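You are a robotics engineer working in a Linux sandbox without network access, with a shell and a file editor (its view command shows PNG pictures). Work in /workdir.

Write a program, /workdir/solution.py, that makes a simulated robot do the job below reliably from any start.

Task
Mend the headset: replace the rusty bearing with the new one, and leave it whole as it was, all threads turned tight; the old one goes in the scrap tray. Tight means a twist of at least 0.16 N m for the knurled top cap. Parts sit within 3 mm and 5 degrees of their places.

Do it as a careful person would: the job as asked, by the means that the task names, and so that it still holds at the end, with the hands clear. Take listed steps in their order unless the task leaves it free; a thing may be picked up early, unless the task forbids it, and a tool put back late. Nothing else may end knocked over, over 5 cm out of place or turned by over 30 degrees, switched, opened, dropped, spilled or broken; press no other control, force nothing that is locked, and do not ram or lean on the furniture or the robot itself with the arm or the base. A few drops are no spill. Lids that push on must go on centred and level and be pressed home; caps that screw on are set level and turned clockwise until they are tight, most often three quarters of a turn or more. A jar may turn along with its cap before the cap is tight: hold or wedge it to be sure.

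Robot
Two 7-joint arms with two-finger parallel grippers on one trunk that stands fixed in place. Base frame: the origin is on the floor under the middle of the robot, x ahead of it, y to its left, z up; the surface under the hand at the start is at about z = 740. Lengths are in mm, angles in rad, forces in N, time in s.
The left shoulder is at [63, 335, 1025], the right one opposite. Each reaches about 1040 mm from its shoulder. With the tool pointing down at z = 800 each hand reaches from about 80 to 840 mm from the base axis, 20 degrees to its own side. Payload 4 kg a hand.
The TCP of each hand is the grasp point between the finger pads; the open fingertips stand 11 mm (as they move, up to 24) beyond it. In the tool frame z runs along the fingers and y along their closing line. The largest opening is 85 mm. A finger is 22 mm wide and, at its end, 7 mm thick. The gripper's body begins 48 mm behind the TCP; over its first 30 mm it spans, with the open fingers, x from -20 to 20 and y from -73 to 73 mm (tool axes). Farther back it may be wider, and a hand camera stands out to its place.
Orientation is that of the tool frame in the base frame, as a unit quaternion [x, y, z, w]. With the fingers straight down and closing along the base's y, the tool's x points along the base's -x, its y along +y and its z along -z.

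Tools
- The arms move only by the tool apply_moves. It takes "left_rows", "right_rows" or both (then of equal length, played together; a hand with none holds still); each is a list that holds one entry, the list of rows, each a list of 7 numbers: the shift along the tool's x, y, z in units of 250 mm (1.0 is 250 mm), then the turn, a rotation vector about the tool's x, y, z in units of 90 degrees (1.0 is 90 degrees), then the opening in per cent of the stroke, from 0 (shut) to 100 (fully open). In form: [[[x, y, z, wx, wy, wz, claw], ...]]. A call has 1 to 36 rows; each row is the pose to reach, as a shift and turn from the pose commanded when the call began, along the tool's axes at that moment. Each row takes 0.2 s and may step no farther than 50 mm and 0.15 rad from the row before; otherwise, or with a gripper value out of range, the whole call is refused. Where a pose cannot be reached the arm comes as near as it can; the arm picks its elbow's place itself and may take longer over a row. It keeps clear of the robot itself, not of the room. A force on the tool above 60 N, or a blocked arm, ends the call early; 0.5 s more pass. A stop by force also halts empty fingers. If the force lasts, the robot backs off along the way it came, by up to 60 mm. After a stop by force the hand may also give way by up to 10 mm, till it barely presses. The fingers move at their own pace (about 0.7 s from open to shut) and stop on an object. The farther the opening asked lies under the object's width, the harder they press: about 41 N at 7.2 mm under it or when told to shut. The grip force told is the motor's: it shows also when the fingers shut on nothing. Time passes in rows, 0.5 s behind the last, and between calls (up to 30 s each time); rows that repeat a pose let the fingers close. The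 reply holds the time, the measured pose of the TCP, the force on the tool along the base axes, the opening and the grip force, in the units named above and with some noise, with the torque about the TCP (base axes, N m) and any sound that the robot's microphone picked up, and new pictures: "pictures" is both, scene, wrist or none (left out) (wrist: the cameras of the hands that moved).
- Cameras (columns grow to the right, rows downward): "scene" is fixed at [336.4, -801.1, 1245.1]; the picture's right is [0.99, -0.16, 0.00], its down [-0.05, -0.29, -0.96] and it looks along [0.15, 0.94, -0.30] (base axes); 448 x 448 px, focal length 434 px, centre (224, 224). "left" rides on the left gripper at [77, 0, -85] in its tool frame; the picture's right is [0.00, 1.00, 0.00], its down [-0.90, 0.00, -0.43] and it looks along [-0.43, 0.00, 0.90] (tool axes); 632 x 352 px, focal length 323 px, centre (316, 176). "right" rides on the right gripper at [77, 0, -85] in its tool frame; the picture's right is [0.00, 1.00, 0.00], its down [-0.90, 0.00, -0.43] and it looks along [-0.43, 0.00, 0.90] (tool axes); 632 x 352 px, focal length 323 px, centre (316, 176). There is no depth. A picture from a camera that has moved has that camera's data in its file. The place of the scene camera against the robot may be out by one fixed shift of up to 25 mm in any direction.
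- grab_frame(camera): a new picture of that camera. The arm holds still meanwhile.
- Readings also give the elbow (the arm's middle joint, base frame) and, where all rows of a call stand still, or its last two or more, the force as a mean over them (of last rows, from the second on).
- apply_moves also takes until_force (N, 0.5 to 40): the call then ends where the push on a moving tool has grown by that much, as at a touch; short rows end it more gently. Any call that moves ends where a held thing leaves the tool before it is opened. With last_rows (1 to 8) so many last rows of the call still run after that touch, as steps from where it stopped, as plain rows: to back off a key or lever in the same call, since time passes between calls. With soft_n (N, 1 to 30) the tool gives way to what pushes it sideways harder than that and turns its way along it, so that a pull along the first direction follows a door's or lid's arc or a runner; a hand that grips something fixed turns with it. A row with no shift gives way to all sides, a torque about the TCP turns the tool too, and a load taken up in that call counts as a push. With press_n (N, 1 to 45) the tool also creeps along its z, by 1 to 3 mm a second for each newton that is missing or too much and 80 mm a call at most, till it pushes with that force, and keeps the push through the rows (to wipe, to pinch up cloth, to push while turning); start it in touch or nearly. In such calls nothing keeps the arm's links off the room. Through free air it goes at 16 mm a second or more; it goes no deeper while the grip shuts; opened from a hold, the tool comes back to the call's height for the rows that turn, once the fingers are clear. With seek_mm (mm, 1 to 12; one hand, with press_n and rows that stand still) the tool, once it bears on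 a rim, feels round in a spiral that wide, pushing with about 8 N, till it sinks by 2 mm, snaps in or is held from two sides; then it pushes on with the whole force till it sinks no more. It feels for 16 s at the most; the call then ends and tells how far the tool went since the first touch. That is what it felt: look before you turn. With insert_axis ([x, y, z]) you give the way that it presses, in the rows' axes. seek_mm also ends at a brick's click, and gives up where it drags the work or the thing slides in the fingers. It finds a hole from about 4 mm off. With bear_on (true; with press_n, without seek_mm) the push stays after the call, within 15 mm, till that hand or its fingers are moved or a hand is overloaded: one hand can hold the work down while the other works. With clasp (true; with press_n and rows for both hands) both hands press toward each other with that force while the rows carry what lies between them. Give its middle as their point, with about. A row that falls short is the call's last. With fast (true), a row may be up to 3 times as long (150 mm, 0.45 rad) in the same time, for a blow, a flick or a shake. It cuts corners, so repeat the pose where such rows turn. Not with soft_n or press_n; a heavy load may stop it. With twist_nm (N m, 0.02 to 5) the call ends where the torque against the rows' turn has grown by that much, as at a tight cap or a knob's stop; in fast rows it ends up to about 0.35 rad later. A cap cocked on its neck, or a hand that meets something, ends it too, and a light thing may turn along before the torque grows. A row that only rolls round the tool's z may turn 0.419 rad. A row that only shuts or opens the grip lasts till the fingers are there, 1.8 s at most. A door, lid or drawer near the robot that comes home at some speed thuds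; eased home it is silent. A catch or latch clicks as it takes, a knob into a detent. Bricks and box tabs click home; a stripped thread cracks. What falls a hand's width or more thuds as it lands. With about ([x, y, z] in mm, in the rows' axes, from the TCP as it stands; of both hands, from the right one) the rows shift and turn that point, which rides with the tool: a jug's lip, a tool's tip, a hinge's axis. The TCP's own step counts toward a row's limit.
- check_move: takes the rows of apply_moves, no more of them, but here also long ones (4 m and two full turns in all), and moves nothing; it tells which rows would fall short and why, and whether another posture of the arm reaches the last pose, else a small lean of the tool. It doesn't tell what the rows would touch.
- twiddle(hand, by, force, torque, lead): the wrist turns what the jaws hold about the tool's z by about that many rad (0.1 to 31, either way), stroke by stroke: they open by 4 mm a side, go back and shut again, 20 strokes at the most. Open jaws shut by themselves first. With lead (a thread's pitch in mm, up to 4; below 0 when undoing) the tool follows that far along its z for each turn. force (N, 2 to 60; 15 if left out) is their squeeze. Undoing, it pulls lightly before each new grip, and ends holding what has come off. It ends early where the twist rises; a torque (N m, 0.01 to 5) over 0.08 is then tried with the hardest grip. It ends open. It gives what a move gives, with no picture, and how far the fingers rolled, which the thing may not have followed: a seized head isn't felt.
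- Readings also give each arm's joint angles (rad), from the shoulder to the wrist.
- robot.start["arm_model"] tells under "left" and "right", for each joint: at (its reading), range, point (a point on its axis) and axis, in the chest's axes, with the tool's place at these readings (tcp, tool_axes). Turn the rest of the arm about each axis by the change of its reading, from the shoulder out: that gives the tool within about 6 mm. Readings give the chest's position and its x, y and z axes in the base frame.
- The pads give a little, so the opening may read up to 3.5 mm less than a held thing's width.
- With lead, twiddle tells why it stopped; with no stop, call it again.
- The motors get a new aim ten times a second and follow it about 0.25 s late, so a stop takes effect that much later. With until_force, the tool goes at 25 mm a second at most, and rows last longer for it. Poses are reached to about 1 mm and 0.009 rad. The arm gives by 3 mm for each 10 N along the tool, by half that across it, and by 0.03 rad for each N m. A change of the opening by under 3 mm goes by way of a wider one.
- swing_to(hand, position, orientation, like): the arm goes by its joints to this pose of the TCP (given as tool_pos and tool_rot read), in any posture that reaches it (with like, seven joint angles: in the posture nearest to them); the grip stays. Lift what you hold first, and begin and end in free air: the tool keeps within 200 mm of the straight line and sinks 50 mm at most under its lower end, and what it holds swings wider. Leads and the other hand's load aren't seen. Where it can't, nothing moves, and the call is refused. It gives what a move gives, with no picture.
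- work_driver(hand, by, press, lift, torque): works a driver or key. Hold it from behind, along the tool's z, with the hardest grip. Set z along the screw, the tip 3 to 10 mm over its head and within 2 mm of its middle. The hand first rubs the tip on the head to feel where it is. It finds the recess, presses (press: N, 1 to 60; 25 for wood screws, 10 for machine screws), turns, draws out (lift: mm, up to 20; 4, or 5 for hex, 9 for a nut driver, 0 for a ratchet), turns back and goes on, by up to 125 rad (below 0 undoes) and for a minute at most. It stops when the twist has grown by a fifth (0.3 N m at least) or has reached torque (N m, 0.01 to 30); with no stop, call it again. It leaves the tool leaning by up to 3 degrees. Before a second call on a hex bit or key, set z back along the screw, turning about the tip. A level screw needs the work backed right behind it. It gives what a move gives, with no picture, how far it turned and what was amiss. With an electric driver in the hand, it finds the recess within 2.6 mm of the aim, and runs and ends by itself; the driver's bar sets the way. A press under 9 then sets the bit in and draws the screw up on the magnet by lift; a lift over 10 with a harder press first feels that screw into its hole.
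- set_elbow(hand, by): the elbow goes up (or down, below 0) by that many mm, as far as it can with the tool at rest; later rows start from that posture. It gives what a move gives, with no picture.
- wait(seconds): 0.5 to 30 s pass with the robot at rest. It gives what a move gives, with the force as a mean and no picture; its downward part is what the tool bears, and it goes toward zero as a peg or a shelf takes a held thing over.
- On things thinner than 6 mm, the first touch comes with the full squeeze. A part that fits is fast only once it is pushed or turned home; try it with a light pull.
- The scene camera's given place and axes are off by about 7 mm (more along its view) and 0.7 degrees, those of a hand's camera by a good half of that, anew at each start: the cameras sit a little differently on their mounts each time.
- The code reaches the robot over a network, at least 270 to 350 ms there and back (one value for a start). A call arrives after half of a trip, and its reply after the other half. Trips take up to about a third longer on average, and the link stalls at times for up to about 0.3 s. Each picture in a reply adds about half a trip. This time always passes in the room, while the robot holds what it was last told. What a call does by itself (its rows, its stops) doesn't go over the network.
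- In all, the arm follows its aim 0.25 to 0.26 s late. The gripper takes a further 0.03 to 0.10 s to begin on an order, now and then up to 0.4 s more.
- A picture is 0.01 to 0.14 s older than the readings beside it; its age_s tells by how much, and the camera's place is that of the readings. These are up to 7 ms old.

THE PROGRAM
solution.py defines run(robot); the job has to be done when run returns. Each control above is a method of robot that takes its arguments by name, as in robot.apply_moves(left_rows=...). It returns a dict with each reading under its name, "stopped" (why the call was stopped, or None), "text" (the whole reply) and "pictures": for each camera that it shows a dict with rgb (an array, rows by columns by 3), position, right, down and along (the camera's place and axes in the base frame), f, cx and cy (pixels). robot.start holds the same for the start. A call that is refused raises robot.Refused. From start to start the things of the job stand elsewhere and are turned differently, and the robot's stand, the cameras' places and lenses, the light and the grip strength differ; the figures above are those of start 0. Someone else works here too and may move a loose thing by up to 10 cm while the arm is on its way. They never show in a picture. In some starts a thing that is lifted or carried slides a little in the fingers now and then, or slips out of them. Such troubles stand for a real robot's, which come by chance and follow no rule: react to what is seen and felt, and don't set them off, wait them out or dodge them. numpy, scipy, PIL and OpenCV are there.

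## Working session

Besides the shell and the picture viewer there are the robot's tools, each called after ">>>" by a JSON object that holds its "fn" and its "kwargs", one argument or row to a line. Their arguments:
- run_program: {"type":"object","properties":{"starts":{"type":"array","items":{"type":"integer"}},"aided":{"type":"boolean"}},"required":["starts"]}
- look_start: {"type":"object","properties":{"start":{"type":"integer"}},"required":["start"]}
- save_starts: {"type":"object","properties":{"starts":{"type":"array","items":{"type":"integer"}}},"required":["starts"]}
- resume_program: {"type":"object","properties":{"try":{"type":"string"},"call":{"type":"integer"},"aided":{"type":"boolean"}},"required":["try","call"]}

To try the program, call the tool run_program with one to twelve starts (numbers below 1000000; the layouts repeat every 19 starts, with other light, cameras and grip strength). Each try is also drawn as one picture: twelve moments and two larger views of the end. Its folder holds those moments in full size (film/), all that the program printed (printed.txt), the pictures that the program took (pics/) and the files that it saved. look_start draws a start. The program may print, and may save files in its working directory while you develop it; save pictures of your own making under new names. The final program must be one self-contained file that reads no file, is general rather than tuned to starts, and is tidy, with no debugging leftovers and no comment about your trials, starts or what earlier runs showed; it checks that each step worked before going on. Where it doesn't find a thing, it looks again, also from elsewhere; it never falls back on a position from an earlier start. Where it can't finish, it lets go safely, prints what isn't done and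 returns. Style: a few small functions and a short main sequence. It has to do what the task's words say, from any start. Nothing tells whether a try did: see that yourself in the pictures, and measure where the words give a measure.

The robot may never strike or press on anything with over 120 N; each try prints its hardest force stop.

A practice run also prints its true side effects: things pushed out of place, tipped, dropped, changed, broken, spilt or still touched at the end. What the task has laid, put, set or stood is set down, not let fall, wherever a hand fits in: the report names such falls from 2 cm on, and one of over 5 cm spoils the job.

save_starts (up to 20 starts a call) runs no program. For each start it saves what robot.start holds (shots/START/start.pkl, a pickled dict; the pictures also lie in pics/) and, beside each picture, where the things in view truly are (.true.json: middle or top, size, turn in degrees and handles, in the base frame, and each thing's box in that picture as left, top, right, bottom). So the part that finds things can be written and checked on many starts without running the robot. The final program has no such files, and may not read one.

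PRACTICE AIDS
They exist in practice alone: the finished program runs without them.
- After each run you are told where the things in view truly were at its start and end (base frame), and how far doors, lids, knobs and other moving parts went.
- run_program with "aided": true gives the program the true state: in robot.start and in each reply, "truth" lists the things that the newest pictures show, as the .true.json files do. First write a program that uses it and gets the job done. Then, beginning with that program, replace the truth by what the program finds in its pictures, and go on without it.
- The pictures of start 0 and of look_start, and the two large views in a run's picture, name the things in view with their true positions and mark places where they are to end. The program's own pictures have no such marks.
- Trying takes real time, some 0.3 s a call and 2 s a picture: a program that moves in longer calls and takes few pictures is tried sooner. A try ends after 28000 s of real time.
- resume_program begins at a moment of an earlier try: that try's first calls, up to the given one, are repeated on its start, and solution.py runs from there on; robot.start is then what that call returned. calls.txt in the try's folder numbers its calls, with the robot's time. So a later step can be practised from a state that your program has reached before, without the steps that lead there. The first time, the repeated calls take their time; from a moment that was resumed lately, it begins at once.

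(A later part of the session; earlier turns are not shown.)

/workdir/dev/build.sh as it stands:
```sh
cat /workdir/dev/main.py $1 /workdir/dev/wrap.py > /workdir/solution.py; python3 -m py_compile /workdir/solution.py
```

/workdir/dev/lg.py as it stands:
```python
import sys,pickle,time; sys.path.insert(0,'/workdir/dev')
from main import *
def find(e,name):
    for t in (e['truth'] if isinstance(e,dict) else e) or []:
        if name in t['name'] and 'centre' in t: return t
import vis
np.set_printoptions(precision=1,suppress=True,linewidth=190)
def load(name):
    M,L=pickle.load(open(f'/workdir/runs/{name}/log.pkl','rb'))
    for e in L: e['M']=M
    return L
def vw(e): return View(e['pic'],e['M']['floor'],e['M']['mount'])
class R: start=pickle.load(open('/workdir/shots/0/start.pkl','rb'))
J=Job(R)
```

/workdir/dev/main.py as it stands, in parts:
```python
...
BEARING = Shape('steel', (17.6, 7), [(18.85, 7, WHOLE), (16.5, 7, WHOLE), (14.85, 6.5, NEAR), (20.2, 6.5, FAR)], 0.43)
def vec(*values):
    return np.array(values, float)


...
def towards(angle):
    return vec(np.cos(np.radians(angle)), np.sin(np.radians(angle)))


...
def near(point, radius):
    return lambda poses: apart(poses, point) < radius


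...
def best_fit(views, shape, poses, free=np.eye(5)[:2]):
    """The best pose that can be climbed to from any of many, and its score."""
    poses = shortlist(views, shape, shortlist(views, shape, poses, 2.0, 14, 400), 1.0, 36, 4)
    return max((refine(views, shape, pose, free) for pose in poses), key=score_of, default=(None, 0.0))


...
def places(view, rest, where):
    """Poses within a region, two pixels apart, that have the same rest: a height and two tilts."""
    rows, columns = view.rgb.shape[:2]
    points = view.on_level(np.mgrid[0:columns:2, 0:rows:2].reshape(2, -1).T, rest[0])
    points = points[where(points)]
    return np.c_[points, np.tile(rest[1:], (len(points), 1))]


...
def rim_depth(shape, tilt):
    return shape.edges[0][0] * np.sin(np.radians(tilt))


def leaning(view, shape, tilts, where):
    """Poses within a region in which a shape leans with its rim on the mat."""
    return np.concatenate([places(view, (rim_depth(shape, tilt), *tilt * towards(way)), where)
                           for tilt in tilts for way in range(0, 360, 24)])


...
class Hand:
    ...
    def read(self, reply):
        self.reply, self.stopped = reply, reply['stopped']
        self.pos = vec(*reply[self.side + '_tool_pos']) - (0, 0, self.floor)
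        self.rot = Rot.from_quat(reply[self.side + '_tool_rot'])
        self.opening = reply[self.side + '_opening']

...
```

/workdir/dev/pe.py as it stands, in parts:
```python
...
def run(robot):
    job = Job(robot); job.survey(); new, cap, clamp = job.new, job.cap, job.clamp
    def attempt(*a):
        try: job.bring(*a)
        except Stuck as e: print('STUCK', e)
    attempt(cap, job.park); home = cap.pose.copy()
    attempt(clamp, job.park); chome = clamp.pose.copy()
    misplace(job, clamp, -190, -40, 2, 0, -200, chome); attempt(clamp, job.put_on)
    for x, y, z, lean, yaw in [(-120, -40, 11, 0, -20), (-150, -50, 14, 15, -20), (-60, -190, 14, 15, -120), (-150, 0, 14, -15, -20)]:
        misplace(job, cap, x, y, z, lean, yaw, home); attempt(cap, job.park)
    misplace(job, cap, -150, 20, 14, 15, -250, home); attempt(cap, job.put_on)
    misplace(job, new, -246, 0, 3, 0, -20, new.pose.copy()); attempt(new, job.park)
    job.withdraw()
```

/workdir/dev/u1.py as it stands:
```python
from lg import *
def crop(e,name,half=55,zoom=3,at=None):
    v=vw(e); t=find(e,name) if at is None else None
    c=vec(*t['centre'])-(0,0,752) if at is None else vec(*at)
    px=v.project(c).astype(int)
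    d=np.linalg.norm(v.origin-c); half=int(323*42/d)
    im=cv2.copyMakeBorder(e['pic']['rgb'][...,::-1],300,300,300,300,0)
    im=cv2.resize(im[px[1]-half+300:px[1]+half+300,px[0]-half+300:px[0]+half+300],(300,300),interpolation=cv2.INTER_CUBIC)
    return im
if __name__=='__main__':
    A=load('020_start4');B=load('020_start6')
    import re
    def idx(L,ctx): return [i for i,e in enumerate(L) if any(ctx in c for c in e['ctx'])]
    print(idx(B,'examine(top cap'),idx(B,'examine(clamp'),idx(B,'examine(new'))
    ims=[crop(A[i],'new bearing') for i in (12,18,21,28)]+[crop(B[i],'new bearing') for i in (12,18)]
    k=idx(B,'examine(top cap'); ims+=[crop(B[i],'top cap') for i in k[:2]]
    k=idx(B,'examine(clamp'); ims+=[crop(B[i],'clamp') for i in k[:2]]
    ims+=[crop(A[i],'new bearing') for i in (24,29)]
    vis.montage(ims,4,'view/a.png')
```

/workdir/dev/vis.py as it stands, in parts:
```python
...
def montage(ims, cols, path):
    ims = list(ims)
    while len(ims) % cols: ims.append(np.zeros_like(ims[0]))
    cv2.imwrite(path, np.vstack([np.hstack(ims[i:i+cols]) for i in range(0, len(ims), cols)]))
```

```bash
cd /workdir; python3 - <<'E'
p='dev/pe.py'; s=open(p).read()
a=s.index("    attempt(clamp, job.park)"); b=s.index("    for x, y, z, lean")
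s=s[:a]+s[b:]
s=s.replace("[(-120, -40, 11, 0, -20), (-150, -50, 14, 15, -20),","[(-150, -50, 14, 15, -20),")
open(p,'w').write(s)
E
tail -12 dev/pe.py; sh dev/build.sh dev/pe.py
```

```text
def run(robot):
    job = Job(robot); job.survey(); new, cap, clamp = job.new, job.cap, job.clamp
    def attempt(*a):
        try: job.bring(*a)
        except Stuck as e: print('STUCK', e)
    attempt(cap, job.park); home = cap.pose.copy()
    for x, y, z, lean, yaw in [(-150, -50, 14, 15, -20), (-60, -190, 14, 15, -120), (-150, 0, 14, -15, -20)]:
        misplace(job, cap, x, y, z, lean, yaw, home); attempt(cap, job.park)
    misplace(job, cap, -150, 20, 14, 15, -250, home); attempt(cap, job.put_on)
    misplace(job, new, -246, 0, 3, 0, -20, new.pose.copy()); attempt(new, job.park)
    job.withdraw()
```

>>> {"fn": "run_program", "kwargs": {
  "starts": [2],
  "aided": true
}}

```text
start 2: the program ran to its end; ended at 1007 s after 363 calls; force stops 0; side effects: none; picture: runs/027_start2/film.png
truly, at the start (base frame, mm): new bearing middle [366.0, -220.0, 765.0], turned -90.0 degrees; black dust cover middle [551.0, -89.0, 982.0], turned -90.0 degrees; gold steerer spacer middle [551.0, -89.0, 993.0], turned -90.0 degrees; orange steerer spacer middle [551.0, -89.0, 1003.0], turned -90.0 degrees; teal collar clamp middle [551.0, -83.0, 1019.0], turned -90.0 degrees; knurled top cap middle [551.0, -89.0, 1031.0], turned -90.0 degrees; rusty bearing middle [551.0, -89.0, 972.0], turned -90.0 degrees; scrap tray top [381.0, 250.0, 756.0], turned 90.0 degrees; purple scooter frame middle [551.0, 213.0, 890.0], turned -90.0 degrees; headset kit board middle [466.0, 80.0, 800.0], turned -90.0 degrees; scrap tray middle [381.0, 250.0, 764.0], turned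 -90.0 degrees
truly, at the end (base frame, mm): new bearing middle [299.0, -94.0, 752.0], turned -89.0 degrees; black dust cover middle [551.0, -90.0, 982.0], turned -90.0 degrees; gold steerer spacer middle [551.0, -90.0, 993.0], turned -90.0 degrees; orange steerer spacer middle [551.0, -90.0, 1003.0], turned -90.0 degrees; teal collar clamp middle [551.0, -83.0, 1019.0], turned -90.0 degrees; knurled top cap middle [551.0, -90.0, 1035.0], turned 126.0 degrees; rusty bearing middle [551.0, -90.0, 972.0], turned -90.0 degrees; scrap tray top [381.0, 250.0, 756.0], turned 90.0 degrees; purple scooter frame middle [551.0, 213.0, 890.0], turned -90.0 degrees
STUCK the new bearing could not be put in its place
t 1006.8 retries: examine(new bearing)=True DROP examine(top cap)=False examine(top cap)=False examine(top cap)=False examine(top cap)=True DROP examine(top cap)=False examine(top cap)=False examine(top cap)=True DROP examine(top cap)=False examine(top cap)=True DROP examine(top cap)=False examine(top cap)=True DROP examine(new bearing)=False examine(new bearing)=False examine(new bearing)=False examine(new bearing)=True pick_up(new bearing)@796 take_off(new bearing)@816 take_off(new bearing)@833 take_off(new bearing)@844 take_off(new bearing)@856 take_off(new bearing)@867 take_off(new bearing)@878 take_off(new bearing)@895 take_off(new bearing)@909 take_off(new bearing)@921 take_off(new bearing)@934 take_off(new bearing)@951 take_off(new bearing)@962 take_off(new bearing)@974 take_off(new bearing)@991 take_off(new bearing)@1004
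```

```bash
cd /workdir; grep -v "follow_kit" runs/027_start2/trace.txt | awk '/DROPPED/{c++} c>=1' | grep -v "^ *#" | cut -c1-150 | sed -n 1,150p
```

```text
DROPPED
> bring(top cap,park)
 > pick_up(top cap)
  > locate(top cap)
   < confirm = False
     pose [445.5, -221.0, 14.0, 0.0, 0.0] flipped False TRUE [401.0, -140.0] z-13..34 yaw -99.0 tilt 35
   > examine(top cap,[445.5, -221.0, 14.0, 0.0, 0.0])
    < triangulate((view,view),light,where) = (None,0.00)
   < examine = False
     pose None flipped False TRUE [401.0, -140.0] z-13..34 yaw -99.0 tilt 35
   < guess = [403.8, -143.6, 0.0, 0.0, 0.0]
   > examine(top cap,[403.8, -143.6, 0.0, 0.0, 0.0])
    < triangulate((view,view),light,where) = ([403.5, -139.6, 2.4, 13.5, -3.9],0.26)
   < examine = False
     pose None flipped False TRUE [401.0, -140.0] z-13..34 yaw -99.0 tilt 35
   < guess = [509.6, -94.5, 9.6, -16.5, 28.6]
   > examine(top cap,[509.6, -94.5, 9.6, -16.5, 28.6])
    < triangulate((view,view),light,where) = ([512.2, -90.3, 5.2, -10.3, 21.3],0.30)
   < examine = False
     pose None flipped False TRUE [401.0, -140.0] z-13..34 yaw -99.0 tilt 35
   < guess = [400.8, -140.2, 9.6, 30.1, 13.4]
   > examine(top cap,[400.8, -140.2, 9.6, 30.1, 13.4])
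    < triangulate((view,view),light,where) = ([399.5, -140.9, 10.8, 29.1, 22.6],0.73)
   < examine = True
     pose [399.5, -140.9, 10.8, 29.1, 22.6] flipped False TRUE [401.0, -140.0] z-13..34 yaw -99.0 tilt 35
 < pick_up = True
 > park(top cap)
  > set_down(top cap,[445.2, -220.1],14)
     held [4.2, 0.0, 20.1] tilt 36.86
   < confirm = True
     pose [444.0, -220.8, 14.0, 0.0, 0.0] flipped False TRUE [446.0, -221.0] z3..26 yaw -61.0 tilt 0
  < set_down = True
 < park = True
> pick_up(top cap)
 > locate(top cap)
  < confirm = True
    pose [444.4, -220.7, 14.0, 0.0, 0.0] flipped False TRUE [446.0, -221.0] z3..26 yaw -61.0 tilt 0
< pick_up = True
DROPPED
> bring(top cap,park)
 > pick_up(top cap)
  > locate(top cap)
   < confirm = False
     pose [445.5, -221.0, 14.0, 0.0, 0.0] flipped False TRUE [486.0, -284.0] z-13..34 yaw -165.0 tilt 34
   > examine(top cap,[445.5, -221.0, 14.0, 0.0, 0.0])
    < triangulate((view,view),light,where) = (None,0.00)
   < examine = False
     pose None flipped False TRUE [486.0, -284.0] z-13..34 yaw -165.0 tilt 34
   < guess = [511.4, -86.2, 9.6, -3.4, 32.8]
   > examine(top cap,[511.4, -86.2, 9.6, -3.4, 32.8])
    < triangulate((view,view),light,where) = ([535.7, -85.1, 0.0, 0.0, 0.0],0.19)
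   < examine = False
     pose None flipped False TRUE [486.0, -284.0] z-13..34 yaw -165.0 tilt 34
   < guess = [486.9, -285.1, 9.6, 22.1, -24.5]
   > examine(top cap,[486.9, -285.1, 9.6, 22.1, -24.5])
    < triangulate((view,view),light,where) = ([485.2, -283.5, 10.6, 28.7, -20.3],0.69)
   < examine = True
     pose [485.2, -283.5, 10.6, 28.7, -20.3] flipped False TRUE [486.0, -284.0] z-13..34 yaw -165.0 tilt 34
 < pick_up = True
 > park(top cap)
  > set_down(top cap,[445.2, -220.1],14)
     held [3.5, 0.0, 19.3] tilt 35.15
   < confirm = True
     pose [442.6, -219.0, 14.0, 0.0, 0.0] flipped False TRUE [445.0, -219.0] z3..26 yaw -55.0 tilt 0
  < set_down = True
 < park = True
> pick_up(top cap)
 > locate(top cap)
  < confirm = True
    pose [443.0, -219.1, 14.0, 0.0, 0.0] flipped False TRUE [445.0, -219.0] z3..26 yaw -55.0 tilt 0
< pick_up = True
DROPPED
> bring(top cap,park)
 > pick_up(top cap)
  > locate(top cap)
   < confirm = False
     pose [445.5, -221.0, 14.0, 0.0, 0.0] flipped False TRUE [399.0, -87.0] z-12..34 yaw -58.0 tilt 34
   > examine(top cap,[445.5, -221.0, 14.0, 0.0, 0.0])
    < triangulate((view,view),light,where) = (None,0.00)
   < examine = False
     pose None flipped False TRUE [399.0, -87.0] z-12..34 yaw -58.0 tilt 34
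   < guess = [394.3, -85.0, 0.0, 0.0, 0.0]
   > examine(top cap,[394.3, -85.0, 0.0, 0.0, 0.0])
    < triangulate((view,view),light,where) = ([398.6, -86.8, 10.2, -13.4, -30.0],0.84)
   < examine = True
     pose [398.6, -86.8, 10.2, -13.4, -30.0] flipped False TRUE [399.0, -87.0] z-12..34 yaw -58.0 tilt 34
 < pick_up = True
 > park(top cap)
  > set_down(top cap,[445.2, -220.1],14)
     held [-3.6, -0.3, 20.1] tilt -32.90
   < confirm = True
     pose [445.1, -220.1, 14.0, 0.0, 0.0] flipped False TRUE [446.0, -220.0] z3..26 yaw -50.0 tilt 0
  < set_down = True
 < park = True
> pick_up(top cap)
 > locate(top cap)
  < confirm = True
    pose [444.9, -220.0, 14.0, 0.0, 0.0] flipped False TRUE [446.0, -220.0] z3..26 yaw -50.0 tilt 0
< pick_up = True
DROPPED
> bring(top cap,put_on)
 > pick_up(top cap)
  > locate(top cap)
   < confirm = False
     pose [445.5, -221.0, 14.0, 0.0, 0.0] flipped False TRUE [398.0, -66.0] z-13..34 yaw 72.0 tilt 34
   > examine(top cap,[445.5, -221.0, 14.0, 0.0, 0.0])
    < triangulate((view,view),light,where) = (None,0.00)
   < examine = False
     pose None flipped False TRUE [398.0, -66.0] z-13..34 yaw 72.0 tilt 34
   < guess = [397.0, -61.2, 0.0, 0.0, 0.0]
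   > examine(top cap,[397.0, -61.2, 0.0, 0.0, 0.0])
    < triangulate((view,view),light,where) = ([397.6, -66.7, 10.3, -32.0, -14.1],0.77)
   < examine = True
     pose [397.6, -66.7, 10.3, -32.0, -14.1] flipped False TRUE [398.0, -66.0] z-13..34 yaw 72.0 tilt 34
 < pick_up = True
 > park(top cap)
  > set_down(top cap,[445.2, -220.1],14)
     held [-2.8, -0.2, 21.0] tilt -34.92
   < confirm = True
     pose [445.9, -221.2, 14.0, 0.0, 0.0] flipped False TRUE [447.0, -221.0] z3..26 yaw 125.0 tilt 0
  < set_down = True
 < park = True
 > pick_up(top cap)
  > locate(top cap)
   < confirm = True
     pose [445.8, -221.4, 14.0, 0.0, 0.0] flipped False TRUE [447.0, -221.0] z3..26 yaw 125.0 tilt 0
 < pick_up = True
 > put_on(top cap)
    held [-0.5, -0.4, 20.5] tilt 0.00
  > enter(top cap,286)
  < enter = True
  > feel_top(top cap)
  < feel_top = 294.58
 < put_on = True
> pick_up(new bearing)
 > locate(new bearing)
  < confirm = True
    pose [364.7, -220.0, 10.0, 0.0, 0.0] flipped False TRUE [366.0, -220.0] z10..17 yaw -90.0 tilt 0
< pick_up = True
DROPPED
> bring(new bearing,park)
 > pick_up(new bearing)
  > locate(new bearing)
   < confirm = False
     pose [365.0, -220.1, 10.0, 0.0, 0.0] flipped False TRUE [302.0, -90.0] z-13..16 yaw -88.0 tilt 32
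   > examine(new bearing,[365.0, -220.1, 10.0, 0.0, 0.0])
    < triangulate((view,view),steel,where) = ([366.0, -219.4, 4.0, 0.0, 0.0],0.25)
   < examine = False
     pose None flipped False TRUE [302.0, -90.0] z-13..16 yaw -88.0 tilt 32
   < guess = [445.5, -220.2, 0.0, 0.0, 0.0]
```

```bash
cd /workdir; grep -v "follow_kit" runs/027_start2/trace.txt | awk '/DROPPED/{c++} c>=5' | cut -c1-170 | sed -n 1,60p
```

```text
DROPPED
> bring(new bearing,park)
 > pick_up(new bearing)
  > locate(new bearing)
   #199 t669.0    [363.7, -221.6, 76.5] [-20.1, -0.2] F 0.4  op 54.4   PIC68
   < confirm = False
     pose [365.0, -220.1, 10.0, 0.0, 0.0] flipped False TRUE [302.0, -90.0] z-13..16 yaw -88.0 tilt 32
   > examine(new bearing,[365.0, -220.1, 10.0, 0.0, 0.0])
    #200 t671.1    [346.7, -269.4, 97.1] [-19.8, 0.1] F 1.1  op 85.3   PIC69
    #201 t673.1    [379.1, -170.1, 103.1] [-19.8, 0.1] F 1.1  op 85.3   PIC70
    < triangulate((view,view),steel,where) = ([366.0, -219.4, 4.0, 0.0, 0.0],0.25)
   < examine = False
     pose None flipped False TRUE [302.0, -90.0] z-13..16 yaw -88.0 tilt 32
   #202 t685.4    [399.1, -87.1, 239.7] [-19.8, 0.1] F 0.9  op 85.3   PIC71
   < guess = [445.5, -220.2, 0.0, 0.0, 0.0]
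   > examine(new bearing,[445.5, -220.2, 0.0, 0.0, 0.0])
    #203 t711.2    [432.6, -268.7, 103.2] [-20.1, 0.1] F 0.6  op 85.3   PIC72
    #204 t713.1    [463.8, -171.6, 101.3] [-20.0, -0.0] F 0.5  op 85.3   PIC73
    < triangulate((view,view),steel,where) = ([444.9, -220.9, 0.0, 0.0, 0.0],0.26)
   < examine = False
     pose None flipped False TRUE [302.0, -90.0] z-13..16 yaw -88.0 tilt 32
   < guess = [365.7, -222.4, 0.0, 0.0, 0.0]
   > examine(new bearing,[365.7, -222.4, 0.0, 0.0, 0.0])
    #205 t742.0    [317.8, -205.8, 101.1] [-110.0, -0.1] F 1.0  op 85.3   PIC74
    #206 t743.9    [411.9, -242.6, 100.3] [-110.0, 0.0] F 0.8  op 85.3   PIC75
    < triangulate((view,view),steel,where) = ([363.5, -220.5, 4.0, 0.0, 0.0],0.26)
   < examine = False
     pose None flipped False TRUE [302.0, -90.0] z-13..16 yaw -88.0 tilt 32
   #207 t754.0    [358.3, 89.8, 205.9] [-20.0, -0.0] F 0.8  op 85.3   PIC76
   < guess = [303.6, -81.9, 10.3, -3.4, -32.8]
   > examine(new bearing,[303.6, -81.9, 10.3, -3.4, -32.8])
    #208 t774.5    [289.3, -127.8, 100.5] [-20.1, 0.0] F 0.7  op 85.3   PIC77
    #209 t776.5    [322.7, -33.3, 98.5] [-20.1, -0.0] F 0.7  op 85.3   PIC78
    < triangulate((view,view),steel,where) = ([298.6, -88.3, 0.0, 0.0, 0.0],0.59)
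   < examine = True
     pose [298.6, -88.3, 0.0, 0.0, 0.0] flipped False TRUE [302.0, -90.0] z-13..16 yaw -88.0 tilt 32
  #210 t785.9    [301.1, -90.4, 75.1] [-20.1, -0.1] F 0.5  op 54.4   
  #211 t788.8   until_f=8 [297.1, -87.8, 21.8] [-20.0, -0.0] F 1.4  op 54.4   
  #212 t790.1    [297.6, -88.2, 22.9] [-20.0, 0.0] F 0.8  op 54.4   
  #213 t791.3    [297.1, -88.2, 22.1] [-20.0, 0.0] F 1.3  op 54.4   
  #214 t792.6    [298.4, -87.5, 23.0] [-20.0, 0.0] F 0.4  op 54.4   
  #215 t793.8    [297.3, -88.4, 21.6] [-19.7, 0.0] F 0.8  op 54.4   
  #216 t795.2    [298.1, -88.2, 23.1] [-19.7, -0.0] F 4.7  op 40.4   
  #217 t796.5    [300.0, -88.2, 40.0] [-19.6, -0.1] F 1.2  op 30.4 row 3 : the held thing left the tool  
 < pick_up = False
 > feel_top(new bearing)
  #218 t800.7    [548.0, -89.4, 320.1] [-20.0, 0.3] F 0.8  op 32.7   PIC79
  #219 t802.7   until_f=5 [550.5, -89.3, 315.6] [-20.1, -0.2] F 0.8  op 35.1 row 4 : TOUCH  
 < feel_top = 294.68
 > take_off(new bearing,294.68)
  > straddle(new bearing,290.08)
   #220 t804.2    [549.5, -89.0, 317.1] [-20.1, -0.3] F 1.0  op 54.2   
   #221 t805.4    [550.8, -90.2, 318.1] [-20.0, 0.3] F 0.9  op 54.2   
   #222 t806.6   until_f=8 [550.3, -91.4, 313.1] [-20.0, 0.2] F 1.7  op 54.2   
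   #223 t807.9    [550.9, -89.1, 313.3] [-20.0, -0.3] F 0.8  op 54.2   
   #224 t809.1    [550.9, -89.3, 313.7] [-20.0, -0.3] F 0.7  op 54.2   
   #225 t810.4    [551.1, -90.9, 312.0] [-20.1, 0.1] F 0.3  op 54.2   
   #226 t811.6    [550.2, -89.1, 311.2] [-19.9, 0.2] F 0.2  op 54.2   
  #227 t813.6    [550.1, -88.9, 311.2] [-20.0, -0.2] F 1.2  op 35.4   
  #228 t815.0    [550.0, -89.0, 312.2] [-20.0, -0.2] F 0.7  op 54.4   
```

```bash
cd /workdir; cat > dev/a.py <<'E'
from lg import *
from u1 import crop
L=load('027_start2')
vs=[vw(L[i]) for i in (77,78)]
w=near(vec(303,-82),25)
print(best_fit(vs,BEARING,leaning(vs[-1],BEARING,(17,30,45),w),np.diag((1,1,1,3,3))))
P=leaning(vs[-1],BEARING,(17,30,45),w)
P=np.concatenate([places(vs[-1],(rim_depth(BEARING,t)-12,*t*towards(a)),w) for t in (17,30,45) for a in range(0,360,24)])
print(best_fit(vs,BEARING,P,np.diag((1,1,1,3,3))))
vis.montage([L[i]['pic']['rgb'][...,::-1].copy() for i in (71,76,77,78)],2,'view/a.png')
print(find(L[77],'new bearing'))
E
python3 dev/a.py
```

```text
(array([302.4, -88.3,   2.4,   3. , -34.7]), np.float64(0.6573404804687684))
(array([303.2, -89.4,  -3.5,   7.2, -29.5]), np.float64(0.6792450471026634))
{'name': 'new bearing', 'centre': [302.0, -90.0, 753.0], 'size': [40.0, 40.0, 7.0], 'yaw': -88.0, 'tilt': 32, 'foot_top_z': [739.0, 768.0]}
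```

View /workdir/view/a.png

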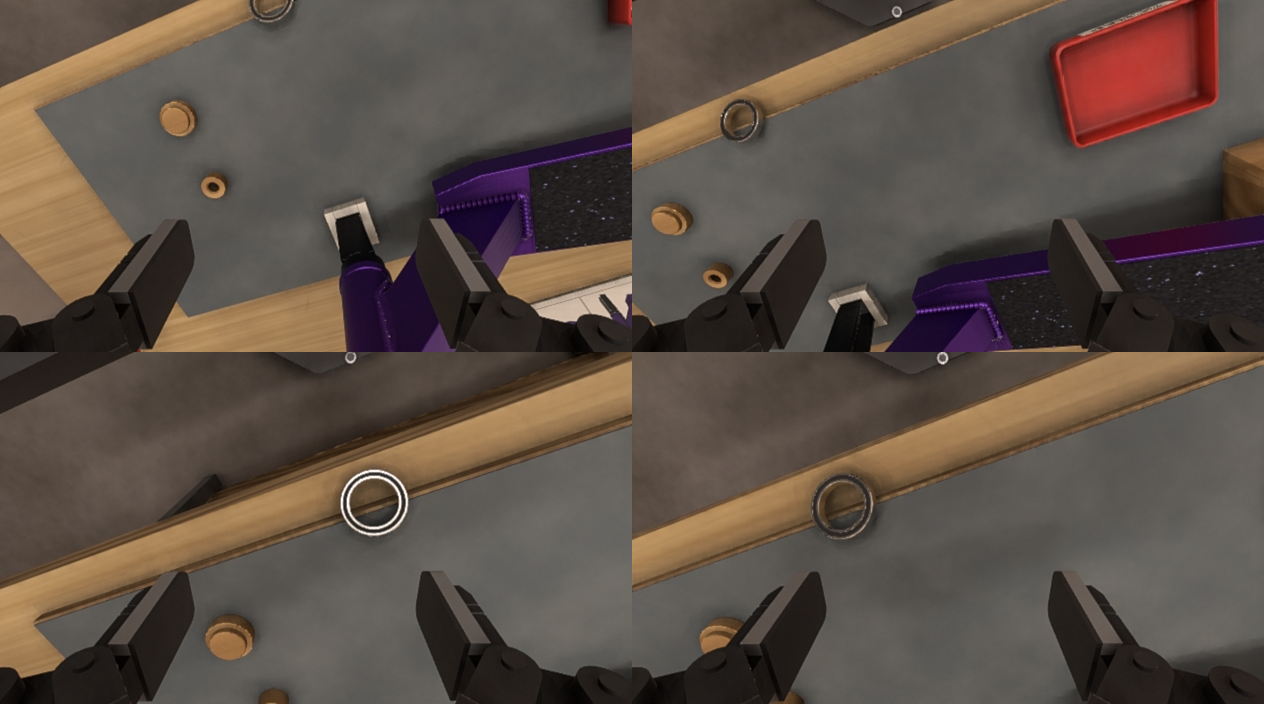

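```bash
cd /workdir; cp dev/main.py dev/v4.py; sh dev/build.sh
```

```text
(no output)
```

>>> {"fn": "run_program", "kwargs": {
  "starts": [27,23,35,39,43,59]
}}

```text
start 27: the program ran to its end; ended at 830 s after 234 calls; force stops 0; side effects: none; picture: runs/028_start27/film.png
truly, at the start (base frame, mm): new bearing middle [316.0, -170.0, 765.0], turned -90.0 degrees; black dust cover middle [501.0, -40.0, 982.0], turned -90.0 degrees; gold steerer spacer middle [501.0, -40.0, 993.0], turned -90.0 degrees; orange steerer spacer middle [501.0, -40.0, 1003.0], turned -90.0 degrees; teal collar clamp middle [501.0, -33.0, 1019.0], turned -90.0 degrees; knurled top cap middle [501.0, -40.0, 1031.0], turned -90.0 degrees; rusty bearing middle [501.0, -40.0, 972.0], turned -90.0 degrees; scrap tray top [331.0, 300.0, 756.0], turned 90.0 degrees; purple scooter frame middle [501.0, 263.0, 890.0], turned -90.0 degrees
truly, at the end (base frame, mm): new bearing middle [501.0, -39.0, 972.0], turned -87.0 degrees; black dust cover middle [501.0, -40.0, 982.0], turned -87.0 degrees; gold steerer spacer middle [501.0, -40.0, 993.0], turned -88.0 degrees; orange steerer spacer middle [501.0, -40.0, 1003.0], turned -89.0 degrees; teal collar clamp middle [501.0, -33.0, 1019.0], turned -92.0 degrees; knurled top cap middle [501.0, -40.0, 1031.0], turned -90.0 degrees; rusty bearing middle [326.0, 285.0, 759.0], turned -90.0 degrees; scrap tray top [331.0, 300.0, 756.0], turned 90.0 degrees; purple scooter frame middle [501.0, 263.0, 890.0], turned -90.0 degrees
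t 829.9 retries: examine(new bearing)=True

start 23: the program ran to its end; ended at 926 s after 275 calls; force stops 0; side effects: none; picture: runs/028_start23/film.png
truly, at the start (base frame, mm): new bearing middle [416.0, -170.0, 765.0], turned -90.0 degrees; black dust cover middle [601.0, -39.0, 982.0], turned -90.0 degrees; gold steerer spacer middle [601.0, -39.0, 993.0], turned -90.0 degrees; orange steerer spacer middle [601.0, -39.0, 1003.0], turned -90.0 degrees; teal collar clamp middle [601.0, -33.0, 1019.0], turned -90.0 degrees; knurled top cap middle [601.0, -39.0, 1031.0], turned -90.0 degrees; rusty bearing middle [601.0, -39.0, 972.0], turned -90.0 degrees; scrap tray top [431.0, 300.0, 756.0], turned 90.0 degrees; purple scooter frame middle [601.0, 263.0, 890.0], turned -90.0 degrees
truly, at the end (base frame, mm): new bearing middle [601.0, -40.0, 972.0], turned -88.0 degrees; black dust cover middle [601.0, -39.0, 982.0], turned -81.0 degrees; gold steerer spacer middle [601.0, -40.0, 993.0], turned -89.0 degrees; orange steerer spacer middle [601.0, -40.0, 1003.0], turned -89.0 degrees; teal collar clamp middle [601.0, -34.0, 1019.0], turned -93.0 degrees; knurled top cap middle [601.0, -39.0, 1031.0], turned -90.0 degrees; rusty bearing middle [423.0, 286.0, 759.0], turned -90.0 degrees; scrap tray top [431.0, 300.0, 756.0], turned 90.0 degrees; purple scooter frame middle [601.0, 263.0, 890.0], turned -90.0 degrees
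t 925.4 retries: examine(new bearing)=True

start 35: the program ran to its end; ended at 664 s after 236 calls; force stops 0; side effects: hs worn was dropped, not set down; picture: runs/028_start35/film.png
truly, at the start (base frame, mm): new bearing middle [316.0, -120.0, 765.0], turned -90.0 degrees; black dust cover middle [501.0, 11.0, 982.0], turned -90.0 degrees; gold steerer spacer middle [501.0, 11.0, 993.0], turned -90.0 degrees; orange steerer spacer middle [501.0, 11.0, 1003.0], turned -90.0 degrees; teal collar clamp middle [501.0, 17.0, 1019.0], turned -90.0 degrees; knurled top cap middle [501.0, 11.0, 1031.0], turned -90.0 degrees; rusty bearing middle [501.0, 11.0, 972.0], turned -90.0 degrees; scrap tray top [331.0, 350.0, 756.0], turned 90.0 degrees; purple scooter frame middle [501.0, 313.0, 890.0], turned -90.0 degrees; scrap tray middle [331.0, 350.0, 764.0], turned -90.0 degrees; headset kit board middle [416.0, 180.0, 800.0], turned -90.0 degrees
truly, at the end (base frame, mm): new bearing middle [316.0, -120.0, 765.0], turned -90.0 degrees; blue compression ring middle [421.0, -195.0, 754.0], turned -90.0 degrees; black dust cover middle [320.0, 196.0, 763.0], turned -81.0 degrees; gold steerer spacer middle [320.0, 195.0, 757.0], turned -90.0 degrees; orange steerer spacer middle [321.0, 129.0, 757.0], turned -90.0 degrees; teal collar clamp middle [351.0, -193.0, 763.0], turned -90.0 degrees; knurled top cap middle [397.0, -122.0, 766.0], turned -95.0 degrees; rusty bearing middle [302.0, -40.0, 755.0], turned -133.0 degrees; scrap tray top [331.0, 350.0, 756.0], turned 90.0 degrees; purple scooter frame middle [501.0, 313.0, 890.0], turned -90.0 degrees
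Stopped, as the rusty bearing could not be put in its place. Not done: scrap the rusty bearing, put on the new bearing, put on the compression ring, put on the dust cover, put on the gold spacer, put on the orange spacer, put on the clamp, put on the top cap, tighten the top cap
t 663.7 retries: examine(new bearing)=True take_off(compression ring)@387 scrap(rusty bearing)@445 examine(rusty bearing)=True scrap(rusty bearing)@503 scrap(rusty bearing)@513 scrap(rusty bearing)@523 scrap(rusty bearing)@534 scrap(rusty bearing)@545 scrap(rusty bearing)@555 scrap(rusty bearing)@566 scrap(rusty bearing)@575 scrap(rusty bearing)@586 scrap(rusty bearing)@596 scrap(rusty bearing)@606 scrap(rusty bearing)@617 scrap(rusty bearing)@628 scrap(rusty bearing)@639 scrap(rusty bearing)@649

start 39: the program ran to its end; ended at 910 s after 270 calls; force stops 0; side effects: none; picture: runs/028_start39/film.png
truly, at the start (base frame, mm): new bearing middle [366.0, -270.0, 765.0], turned -90.0 degrees; black dust cover middle [551.0, -140.0, 982.0], turned -90.0 degrees; gold steerer spacer middle [551.0, -140.0, 993.0], turned -90.0 degrees; orange steerer spacer middle [551.0, -140.0, 1003.0], turned -90.0 degrees; teal collar clamp middle [551.0, -133.0, 1019.0], turned -90.0 degrees; knurled top cap middle [551.0, -140.0, 1031.0], turned -90.0 degrees; rusty bearing middle [551.0, -140.0, 972.0], turned -90.0 degrees; scrap tray top [381.0, 200.0, 756.0], turned 90.0 degrees; purple scooter frame middle [551.0, 163.0, 890.0], turned -90.0 degrees; scrap tray middle [381.0, 200.0, 764.0], turned -90.0 degrees; headset kit board middle [466.0, 30.0, 800.0], turned -90.0 degrees
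truly, at the end (base frame, mm): new bearing middle [551.0, -140.0, 972.0], turned -91.0 degrees; black dust cover middle [551.0, -140.0, 982.0], turned -88.0 degrees; gold steerer spacer middle [551.0, -140.0, 993.0], turned -85.0 degrees; orange steerer spacer middle [551.0, -139.0, 1003.0], turned -87.0 degrees; teal collar clamp middle [551.0, -134.0, 1019.0], turned -90.0 degrees; knurled top cap middle [551.0, -140.0, 1031.0], turned -89.0 degrees; rusty bearing middle [372.0, 185.0, 759.0], turned -90.0 degrees; scrap tray top [381.0, 200.0, 756.0], turned 90.0 degrees; purple scooter frame middle [551.0, 163.0, 890.0], turned -90.0 degrees
t 910.2 retries: examine(new bearing)=True

start 43: the program ran to its end; ended at 903 s after 254 calls; force stops 0; side effects: none; picture: runs/028_start43/film.png
truly, at the start (base frame, mm): new bearing middle [466.0, -270.0, 765.0], turned -90.0 degrees; black dust cover middle [651.0, -139.0, 982.0], turned -90.0 degrees; gold steerer spacer middle [651.0, -139.0, 993.0], turned -90.0 degrees; orange steerer spacer middle [651.0, -139.0, 1003.0], turned -90.0 degrees; teal collar clamp middle [651.0, -133.0, 1019.0], turned -90.0 degrees; knurled top cap middle [651.0, -139.0, 1031.0], turned -90.0 degrees; rusty bearing middle [651.0, -139.0, 972.0], turned -90.0 degrees; scrap tray top [481.0, 200.0, 756.0], turned 90.0 degrees; scrap tray middle [481.0, 200.0, 764.0], turned -90.0 degrees; purple scooter frame middle [651.0, 163.0, 890.0], turned -90.0 degrees
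truly, at the end (base frame, mm): new bearing middle [651.0, -139.0, 972.0], turned -87.0 degrees; black dust cover middle [651.0, -139.0, 982.0], turned -88.0 degrees; gold steerer spacer middle [651.0, -139.0, 993.0], turned -77.0 degrees; orange steerer spacer middle [651.0, -140.0, 1003.0], turned -79.0 degrees; teal collar clamp middle [651.0, -133.0, 1019.0], turned -90.0 degrees; knurled top cap middle [651.0, -139.0, 1031.0], turned -92.0 degrees; rusty bearing middle [470.0, 186.0, 759.0], turned -89.0 degrees; scrap tray top [481.0, 200.0, 756.0], turned 90.0 degrees; purple scooter frame middle [651.0, 163.0, 890.0], turned -90.0 degrees
t 902.4 retries: examine(new bearing)=True examine(orange spacer)=False examine(orange spacer)=True

start 59: the program ran to its end; ended at 910 s after 254 calls; force stops 0; side effects: none; picture: runs/028_start59/film.png
truly, at the start (base frame, mm): new bearing middle [366.0, -220.0, 765.0], turned -90.0 degrees; black dust cover middle [551.0, -90.0, 982.0], turned -90.0 degrees; gold steerer spacer middle [551.0, -90.0, 993.0], turned -90.0 degrees; orange steerer spacer middle [551.0, -90.0, 1003.0], turned -90.0 degrees; teal collar clamp middle [551.0, -83.0, 1019.0], turned -90.0 degrees; knurled top cap middle [551.0, -90.0, 1031.0], turned -90.0 degrees; rusty bearing middle [551.0, -90.0, 972.0], turned -90.0 degrees; scrap tray top [381.0, 250.0, 756.0], turned 90.0 degrees; purple scooter frame middle [551.0, 213.0, 890.0], turned -90.0 degrees; scrap tray middle [381.0, 250.0, 764.0], turned -90.0 degrees; headset kit board middle [466.0, 80.0, 800.0], turned -90.0 degrees
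truly, at the end (base frame, mm): new bearing middle [551.0, -90.0, 972.0], turned -88.0 degrees; black dust cover middle [551.0, -89.0, 982.0], turned -91.0 degrees; gold steerer spacer middle [551.0, -89.0, 993.0], turned -90.0 degrees; orange steerer spacer middle [551.0, -89.0, 1003.0], turned -90.0 degrees; teal collar clamp middle [551.0, -83.0, 1019.0], turned -91.0 degrees; knurled top cap middle [551.0, -90.0, 1031.0], turned -72.0 degrees; rusty bearing middle [375.0, 236.0, 759.0], turned -90.0 degrees; scrap tray top [381.0, 250.0, 756.0], turned 90.0 degrees; purple scooter frame middle [551.0, 213.0, 890.0], turned -90.0 degrees
t 909.6 retries: examine(new bearing)=True park(top cap)@246 examine(top cap)=True
```

```bash
cd /workdir; awk '/take_off\(rusty/{c++} c>=1' runs/028_start35/trace.txt | cut -c1-170 | sed -n 1,75p
```

```text
 > take_off(rusty bearing,223.88)
  > straddle(rusty bearing,219.40)
   #107 t430.8    [500.6, 9.8, 249.3] [-20.0, 0.2] F 0.7  op 54.9   
   #108 t431.8    [500.2, 8.8, 249.4] [-20.0, -0.3] F 0.9  op 54.9   
   #109 t433.1   until_f=8 [500.8, 9.0, 242.7] [-20.0, -0.2] F 0.9  op 54.9   
   #110 t434.4    [501.2, 10.0, 241.6] [-20.0, -0.3] F 0.6  op 54.9   
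  #111 t435.8    [501.1, 10.3, 241.7] [-20.0, 0.2] F 0.9  op 40.5   
  #112 t440.0   until_f=20 [501.2, 10.1, 318.9] [-20.0, 0.4] F 1.0  op 40.5   
 < take_off = True
 > scrap(rusty bearing)
  > set_down(rusty bearing,[326.0, 333.5],4)
   #113 t442.5    [354.6, 9.5, 228.4] [-20.1, 0.1] F 4.4  op 29.6 row 8 : the held thing left the tool ['heard: thud'] 
  < set_down = False
  > find_tray()
   #114 t445.1    [288.2, 249.1, 173.5] [-20.1, -0.1] F 0.5  op 29.6   PIC31
   > look_for(scrap tray,spot_tray)
   < look_for = [333.0, 352.1]
 < scrap = False
 > feel_top(rusty bearing)
  #115 t449.5    [503.8, 10.4, 320.5] [-19.9, -0.1] F 0.3  op 32.9   PIC32
  #116 t455.4   until_f=5 [502.4, 8.8, 242.4] [-19.9, -0.1] F 1.9  op 32.9 row 23 : TOUCH  
 < feel_top = 219.18
 #117 t457.2    [502.4, 8.8, 242.4] [-19.9, -0.1] F 0.4  op 54.6   
 #118 t458.9    [500.8, 8.4, 319.3] [-19.9, -0.1] F 0.4  op 54.9   
 > pick_up(rusty bearing)
  > locate(rusty bearing)
   #119 t461.3    [348.7, 10.4, 239.4] [-19.9, -0.2] F 0.6  op 85.0   PIC33
   < guess = [299.2, -138.8, 11.1, 22.1, -24.5]
   > examine(rusty bearing,[299.2, -138.8, 11.1, 22.1, -24.5])
    #120 t469.2    [282.0, -183.9, 100.9] [-19.9, 0.0] F 0.6  op 85.0   PIC34
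    #121 t471.1    [314.1, -91.8, 99.6] [-19.9, 0.1] F 0.6  op 85.0   PIC35
    < triangulate((view,view),brown,where) = ([298.4, -138.4, 12.5, 25.9, -24.2],0.48)
   < examine = True
     pose [298.4, -138.4, 12.5, 25.9, -24.2] flipped False TRUE None
  #122 t483.4    [297.6, -141.2, 80.1] [-133.1, 0.1] F 0.8  op 54.2   
  #123 t486.2   until_f=8 [297.7, -139.8, 29.6] [-133.3, 0.2] F 0.1  op 54.2   
  #124 t487.6    [297.3, -141.0, 29.8] [-133.3, 0.2] F 1.2  op 40.3   
  #125 t489.2    [297.3, -140.0, 80.6] [-133.0, -0.1] F 0.3  op 40.3   
 < pick_up = True
 > scrap(rusty bearing)
  > set_down(rusty bearing,[325.7, 333.4],4)
   #126 t493.4    [317.1, 322.8, 68.7] [-23.1, -34.5] F 0.9  op 40.3   
   #127 t494.4    [317.6, 323.5, 69.6] [-22.7, -34.4] F 0.9  op 40.3   
   #128 t495.5    [317.5, 323.4, 69.5] [-22.6, -34.4] F 0.5  op 40.3   
   #129 t496.5   until_f=3 [317.5, 323.5, 69.5] [-22.6, -34.4] F 1.1  op 40.3   
   #130 t497.5   until_f=3 [317.5, 323.5, 69.5] [-22.6, -34.4] F 1.4  op 40.3   
   #131 t500.7   until_f=3 [317.3, 326.2, 60.7] [-22.0, -34.9] F 0.5  op 40.3   
  < set_down = False
  > find_tray()
   #132 t503.2    [290.2, 247.4, 172.1] [-19.8, -0.1] F 1.3  op 40.3   PIC36
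   > look_for(scrap tray,spot_tray)
   < look_for = [332.9, 351.6]
 < scrap = False
 > scrap(rusty bearing)
  > set_down(rusty bearing,[325.6, 333.0],4)
   #133 t505.6    [316.5, 334.0, 71.8] [-19.9, -34.3] F 0.8  op 40.3   
   #134 t506.8    [316.7, 334.0, 71.3] [-19.9, -34.1] F 1.1  op 40.3   
   #135 t508.0    [316.3, 333.9, 71.1] [-19.9, -34.1] F 1.0  op 40.3   
   #136 t509.0   until_f=3 [316.5, 334.0, 70.2] [-19.9, -34.1] F 0.6  op 40.3   
   #137 t510.1   until_f=3 [316.4, 334.0, 70.0] [-19.9, -34.1] F 0.8  op 40.3   
   #138 t511.1   until_f=3 [316.5, 334.0, 70.1] [-19.9, -34.1] F 0.9  op 40.3   
  < set_down = False
  > find_tray()
   #139 t513.4    [289.2, 246.8, 170.1] [-20.1, -0.3] F 1.0  op 40.3   PIC37
   > look_for(scrap tray,spot_tray)
   < look_for = [333.1, 351.8]
 < scrap = False
 > scrap(rusty bearing)
  > set_down(rusty bearing,[325.8, 333.2],4)
   #140 t515.9    [315.7, 334.7, 74.1] [-20.3, -34.6] F 1.8  op 40.3   
   #141 t516.9    [316.2, 334.4, 73.7] [-20.3, -34.3] F 0.9  op 40.3   
   #142 t517.9    [316.1, 334.5, 73.4] [-20.3, -34.3] F 1.1  op 40.3   
   #143 t519.0   until_f=3 [316.1, 334.5, 73.5] [-20.3, -34.3] F 0.4  op 40.3   
   #144 t520.1   until_f=3 [316.1, 334.5, 73.4] [-20.3, -34.3] F 0.9  op 40.3   
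   #145 t521.1   until_f=3 [316.1, 334.5, 73.4] [-20.3, -34.3] F 0.7  op 40.3   
```

```bash
cd /workdir; grep -n -B22 -A22 "< park = False" runs/028_start59/trace.txt | cut -c1-170
```

```text
39-  #20 t72.4    [549.5, -88.3, 321.5] [-19.9, 0.1] F 0.8  op 31.9   PIC14
40-  #21 t74.8   until_f=5 [550.2, -88.8, 313.6] [-20.0, -0.1] F 0.7  op 31.9 row 5 : TOUCH  
41- < feel_top = 290.28
42- > take_off(top cap,290.28)
43-  > straddle(top cap,279)
44-   #22 t76.4    [549.9, -88.7, 315.1] [-20.0, -0.1] F 0.9  op 49.8   
45-   #23 t77.5    [549.8, -88.5, 316.3] [-20.0, -0.1] F 0.7  op 49.8   
46-   #24 t79.0   until_f=8 [550.1, -89.1, 301.7] [-20.0, 0.2] F 0.7  op 49.8   
47-  > unscrew()
48-   #25 t142.6  twidd hand=right by=-9.4 lead=-1.0 force=30 [551.6, -89.7, 304.3] [-21.3, 0.5] F 0.9  op 53.5  ['fingers rolled: -9.407', 'strokes: 5'] 
49-   #26 t144.3    [549.8, -88.8, 302.3] [-20.3, 0.1] F 1.4  op 50.2   
50-   #27 t199.3  twidd hand=right by=-9.4 lead=-1.0 force=30 [551.0, -89.5, 303.3] [-21.8, 0.2] F 0.7  op 53.2  ['fingers rolled: -9.407', 'strokes: 4'] 
51-   #28 t200.9    [549.9, -88.9, 302.4] [-20.0, 0.2] F 1.2  op 50.4   
52-   #29 t202.2    [550.5, -88.7, 301.6] [-20.0, -0.2] F 0.4  op 50.4   
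53-   #30 t239.1  twidd hand=right by=-9.4 lead=-1.0 force=30 [550.8, -89.8, 308.3] [-340.0, -0.4] F 0.8  op 35.8 it has come off its thread and is still held ['fingers r
54-  < unscrew = True
55-  #31 t240.7   until_f=20 [551.1, -89.9, 320.7] [-340.0, -0.4] F 1.0  op 35.8   
56- < take_off = True
57- > park(top cap)
58-  > set_down(top cap,[445.2, -219.3],14)
59-   #32 t246.2    [445.5, -218.8, 60.6] [-19.9, -0.2] F 0.6  op 26.5 row 19 : the held thing left the tool  PIC15
60-  < set_down = False
61: < park = False
62- > feel_top(top cap)
63-  #33 t250.7    [549.5, -89.0, 321.4] [-19.9, -0.1] F 0.7  op 32.5   PIC16
64-  #34 t253.7   until_f=5 [550.3, -89.0, 301.0] [-20.0, 0.0] F 1.7  op 32.5 row 8 : TOUCH  
65- < feel_top = 277.68
66- #35 t255.2    [550.2, -88.9, 301.0] [-19.9, 0.2] F 0.5  op 50.4   
67- #36 t256.3    [550.1, -88.6, 320.3] [-19.9, -0.2] F 0.7  op 50.4   
68- > pick_up(top cap)
69-  > locate(top cap)
70-   #37 t258.9    [398.9, -88.4, 240.4] [-20.3, 0.1] F 0.4  op 85.2   PIC17
71-   < guess = [435.8, -197.9, 0.0, 0.0, 0.0]
72-   > examine(top cap,[435.8, -197.9, 0.0, 0.0, 0.0])
73-    #38 t261.8    [418.9, -244.9, 99.9] [-20.3, 0.1] F 0.9  op 85.2   PIC18
74-    #39 t264.0    [452.9, -150.3, 101.0] [-19.9, -0.0] F 1.0  op 85.2   PIC19
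75-    < triangulate((view,view),light,where) = ([436.8, -200.2, 10.4, -26.6, -21.1],0.80)
76-   < examine = True
77-     pose [436.8, -200.2, 10.4, -26.6, -21.1] flipped False TRUE None
78-  #40 t269.3    [434.2, -197.6, 80.4] [-51.5, -0.1] F 0.8  op 50.4   
79-  #41 t272.2   until_f=8 [434.1, -197.8, 30.4] [-51.6, 0.0] F 0.6  op 50.4   
80-  #42 t274.1    [434.1, -197.5, 30.7] [-51.6, 0.0] F 0.6  op 35.3   
81-  #43 t275.6    [434.3, -196.9, 81.2] [-51.4, 0.0] F 0.6  op 35.3   
82- < pick_up = True
83- > park(top cap)
```

```bash
cd /workdir; tail -25 runs/028_start35/trace.txt | cut -c1-170; grep -n "left the tool" runs/*/trace.txt | cut -c1-190 | tail -40
```

```text
 > scrap(rusty bearing)
  > set_down(rusty bearing,[325.5, 333.4],4)
   #224 t641.0    [317.4, 332.6, 69.3] [-20.3, -34.6] F 0.8  op 40.3   
   #225 t642.1    [317.3, 332.7, 69.9] [-20.3, -34.6] F 1.3  op 40.3   
   #226 t643.1    [317.3, 332.7, 69.8] [-20.3, -34.7] F 1.1  op 40.3   
   #227 t644.2   until_f=3 [317.5, 332.6, 68.9] [-20.3, -34.7] F 0.7  op 40.3   
   #228 t645.2   until_f=3 [317.5, 332.6, 68.9] [-20.3, -34.7] F 1.0  op 40.3   
   #229 t646.4   until_f=3 [317.5, 332.6, 69.0] [-20.3, -34.7] F 0.2  op 40.3   
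  < set_down = False
  > find_tray()
   #230 t649.0    [287.4, 247.6, 171.0] [-19.6, 0.2] F 0.7  op 40.3   PIC50
   > look_for(scrap tray,spot_tray)
   < look_for = [332.9, 351.4]
 < scrap = False
> withdraw()
 > set_down(rusty bearing,[301.0, -40.2],0)
  #231 t652.2    [293.3, -37.7, 38.6] [-20.0, -35.5] F 1.4  op 40.3   
  #232 t654.4   until_f=3 [293.9, -37.5, 24.7] [-20.0, -35.4] F 1.0  op 40.3 row 7 : TOUCH  
  #233 t656.0    [293.8, -38.0, 24.6] [-20.0, -35.4] F 1.0  op 52.2   
  #234 t657.5    [294.6, -38.0, 75.9] [-20.1, -35.4] F 0.7  op 52.2   PIC51
  < confirm = True
    pose [302.4, -41.4, 0.0, 0.0, 0.0] flipped False TRUE None
 < set_down = True
 #235 t659.2    [294.5, -38.1, 75.6] [-20.0, -35.4] F 0.7  op 60.2   
 #236 t663.7    [355.4, 6.6, 399.0] [-20.2, 0.0] F 0.5  op 60.2   
runs/020_start6/trace.txt:350:  #148 t480.6    [449.0, -62.1, 28.6] [-19.8, -14.7] F 2.3  op 30.2 row 3 : the held thing left the tool; the commanded pose is now the measured one  
runs/021_start0/trace.txt:253:  #104 t423.6    [459.4, 178.8, 190.3] [-19.8, 0.2] F 1.5  op 30.2 row 17 : the held thing left the tool; the commanded pose is now the measured one  PIC30
runs/021_start3/trace.txt:483:  #194 t644.5    [651.6, -91.0, 303.1] [-20.1, 0.0] F 1.5  op 33.2 row 2 : the held thing left the tool; the commanded pose is now the measured one  PIC57
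runs/021_start5/trace.txt:252:  #104 t414.5    [522.2, -140.7, 235.4] [-20.3, 0.3] F 2.2  op 29.5 row 8 : the held thing left the tool; the commanded pose is now the measured one ['heard: th
runs/024_start0/trace.txt:178:  #92 t392.1   until_f=20 [602.6, -90.2, 315.3] [-20.1, -0.5] F 0.9  op 25.2 row 15 : the held thing left the tool  
runs/027_start2/trace.txt:418:  #217 t796.5    [300.0, -88.2, 40.0] [-19.6, -0.1] F 1.2  op 30.4 row 3 : the held thing left the tool  
runs/028_start35/trace.txt:222:   #113 t442.5    [354.6, 9.5, 228.4] [-20.1, 0.1] F 4.4  op 29.6 row 8 : the held thing left the tool ['heard: thud'] 
runs/028_start59/trace.txt:59:   #32 t246.2    [445.5, -218.8, 60.6] [-19.9, -0.2] F 0.6  op 26.5 row 19 : the held thing left the tool  PIC15
```

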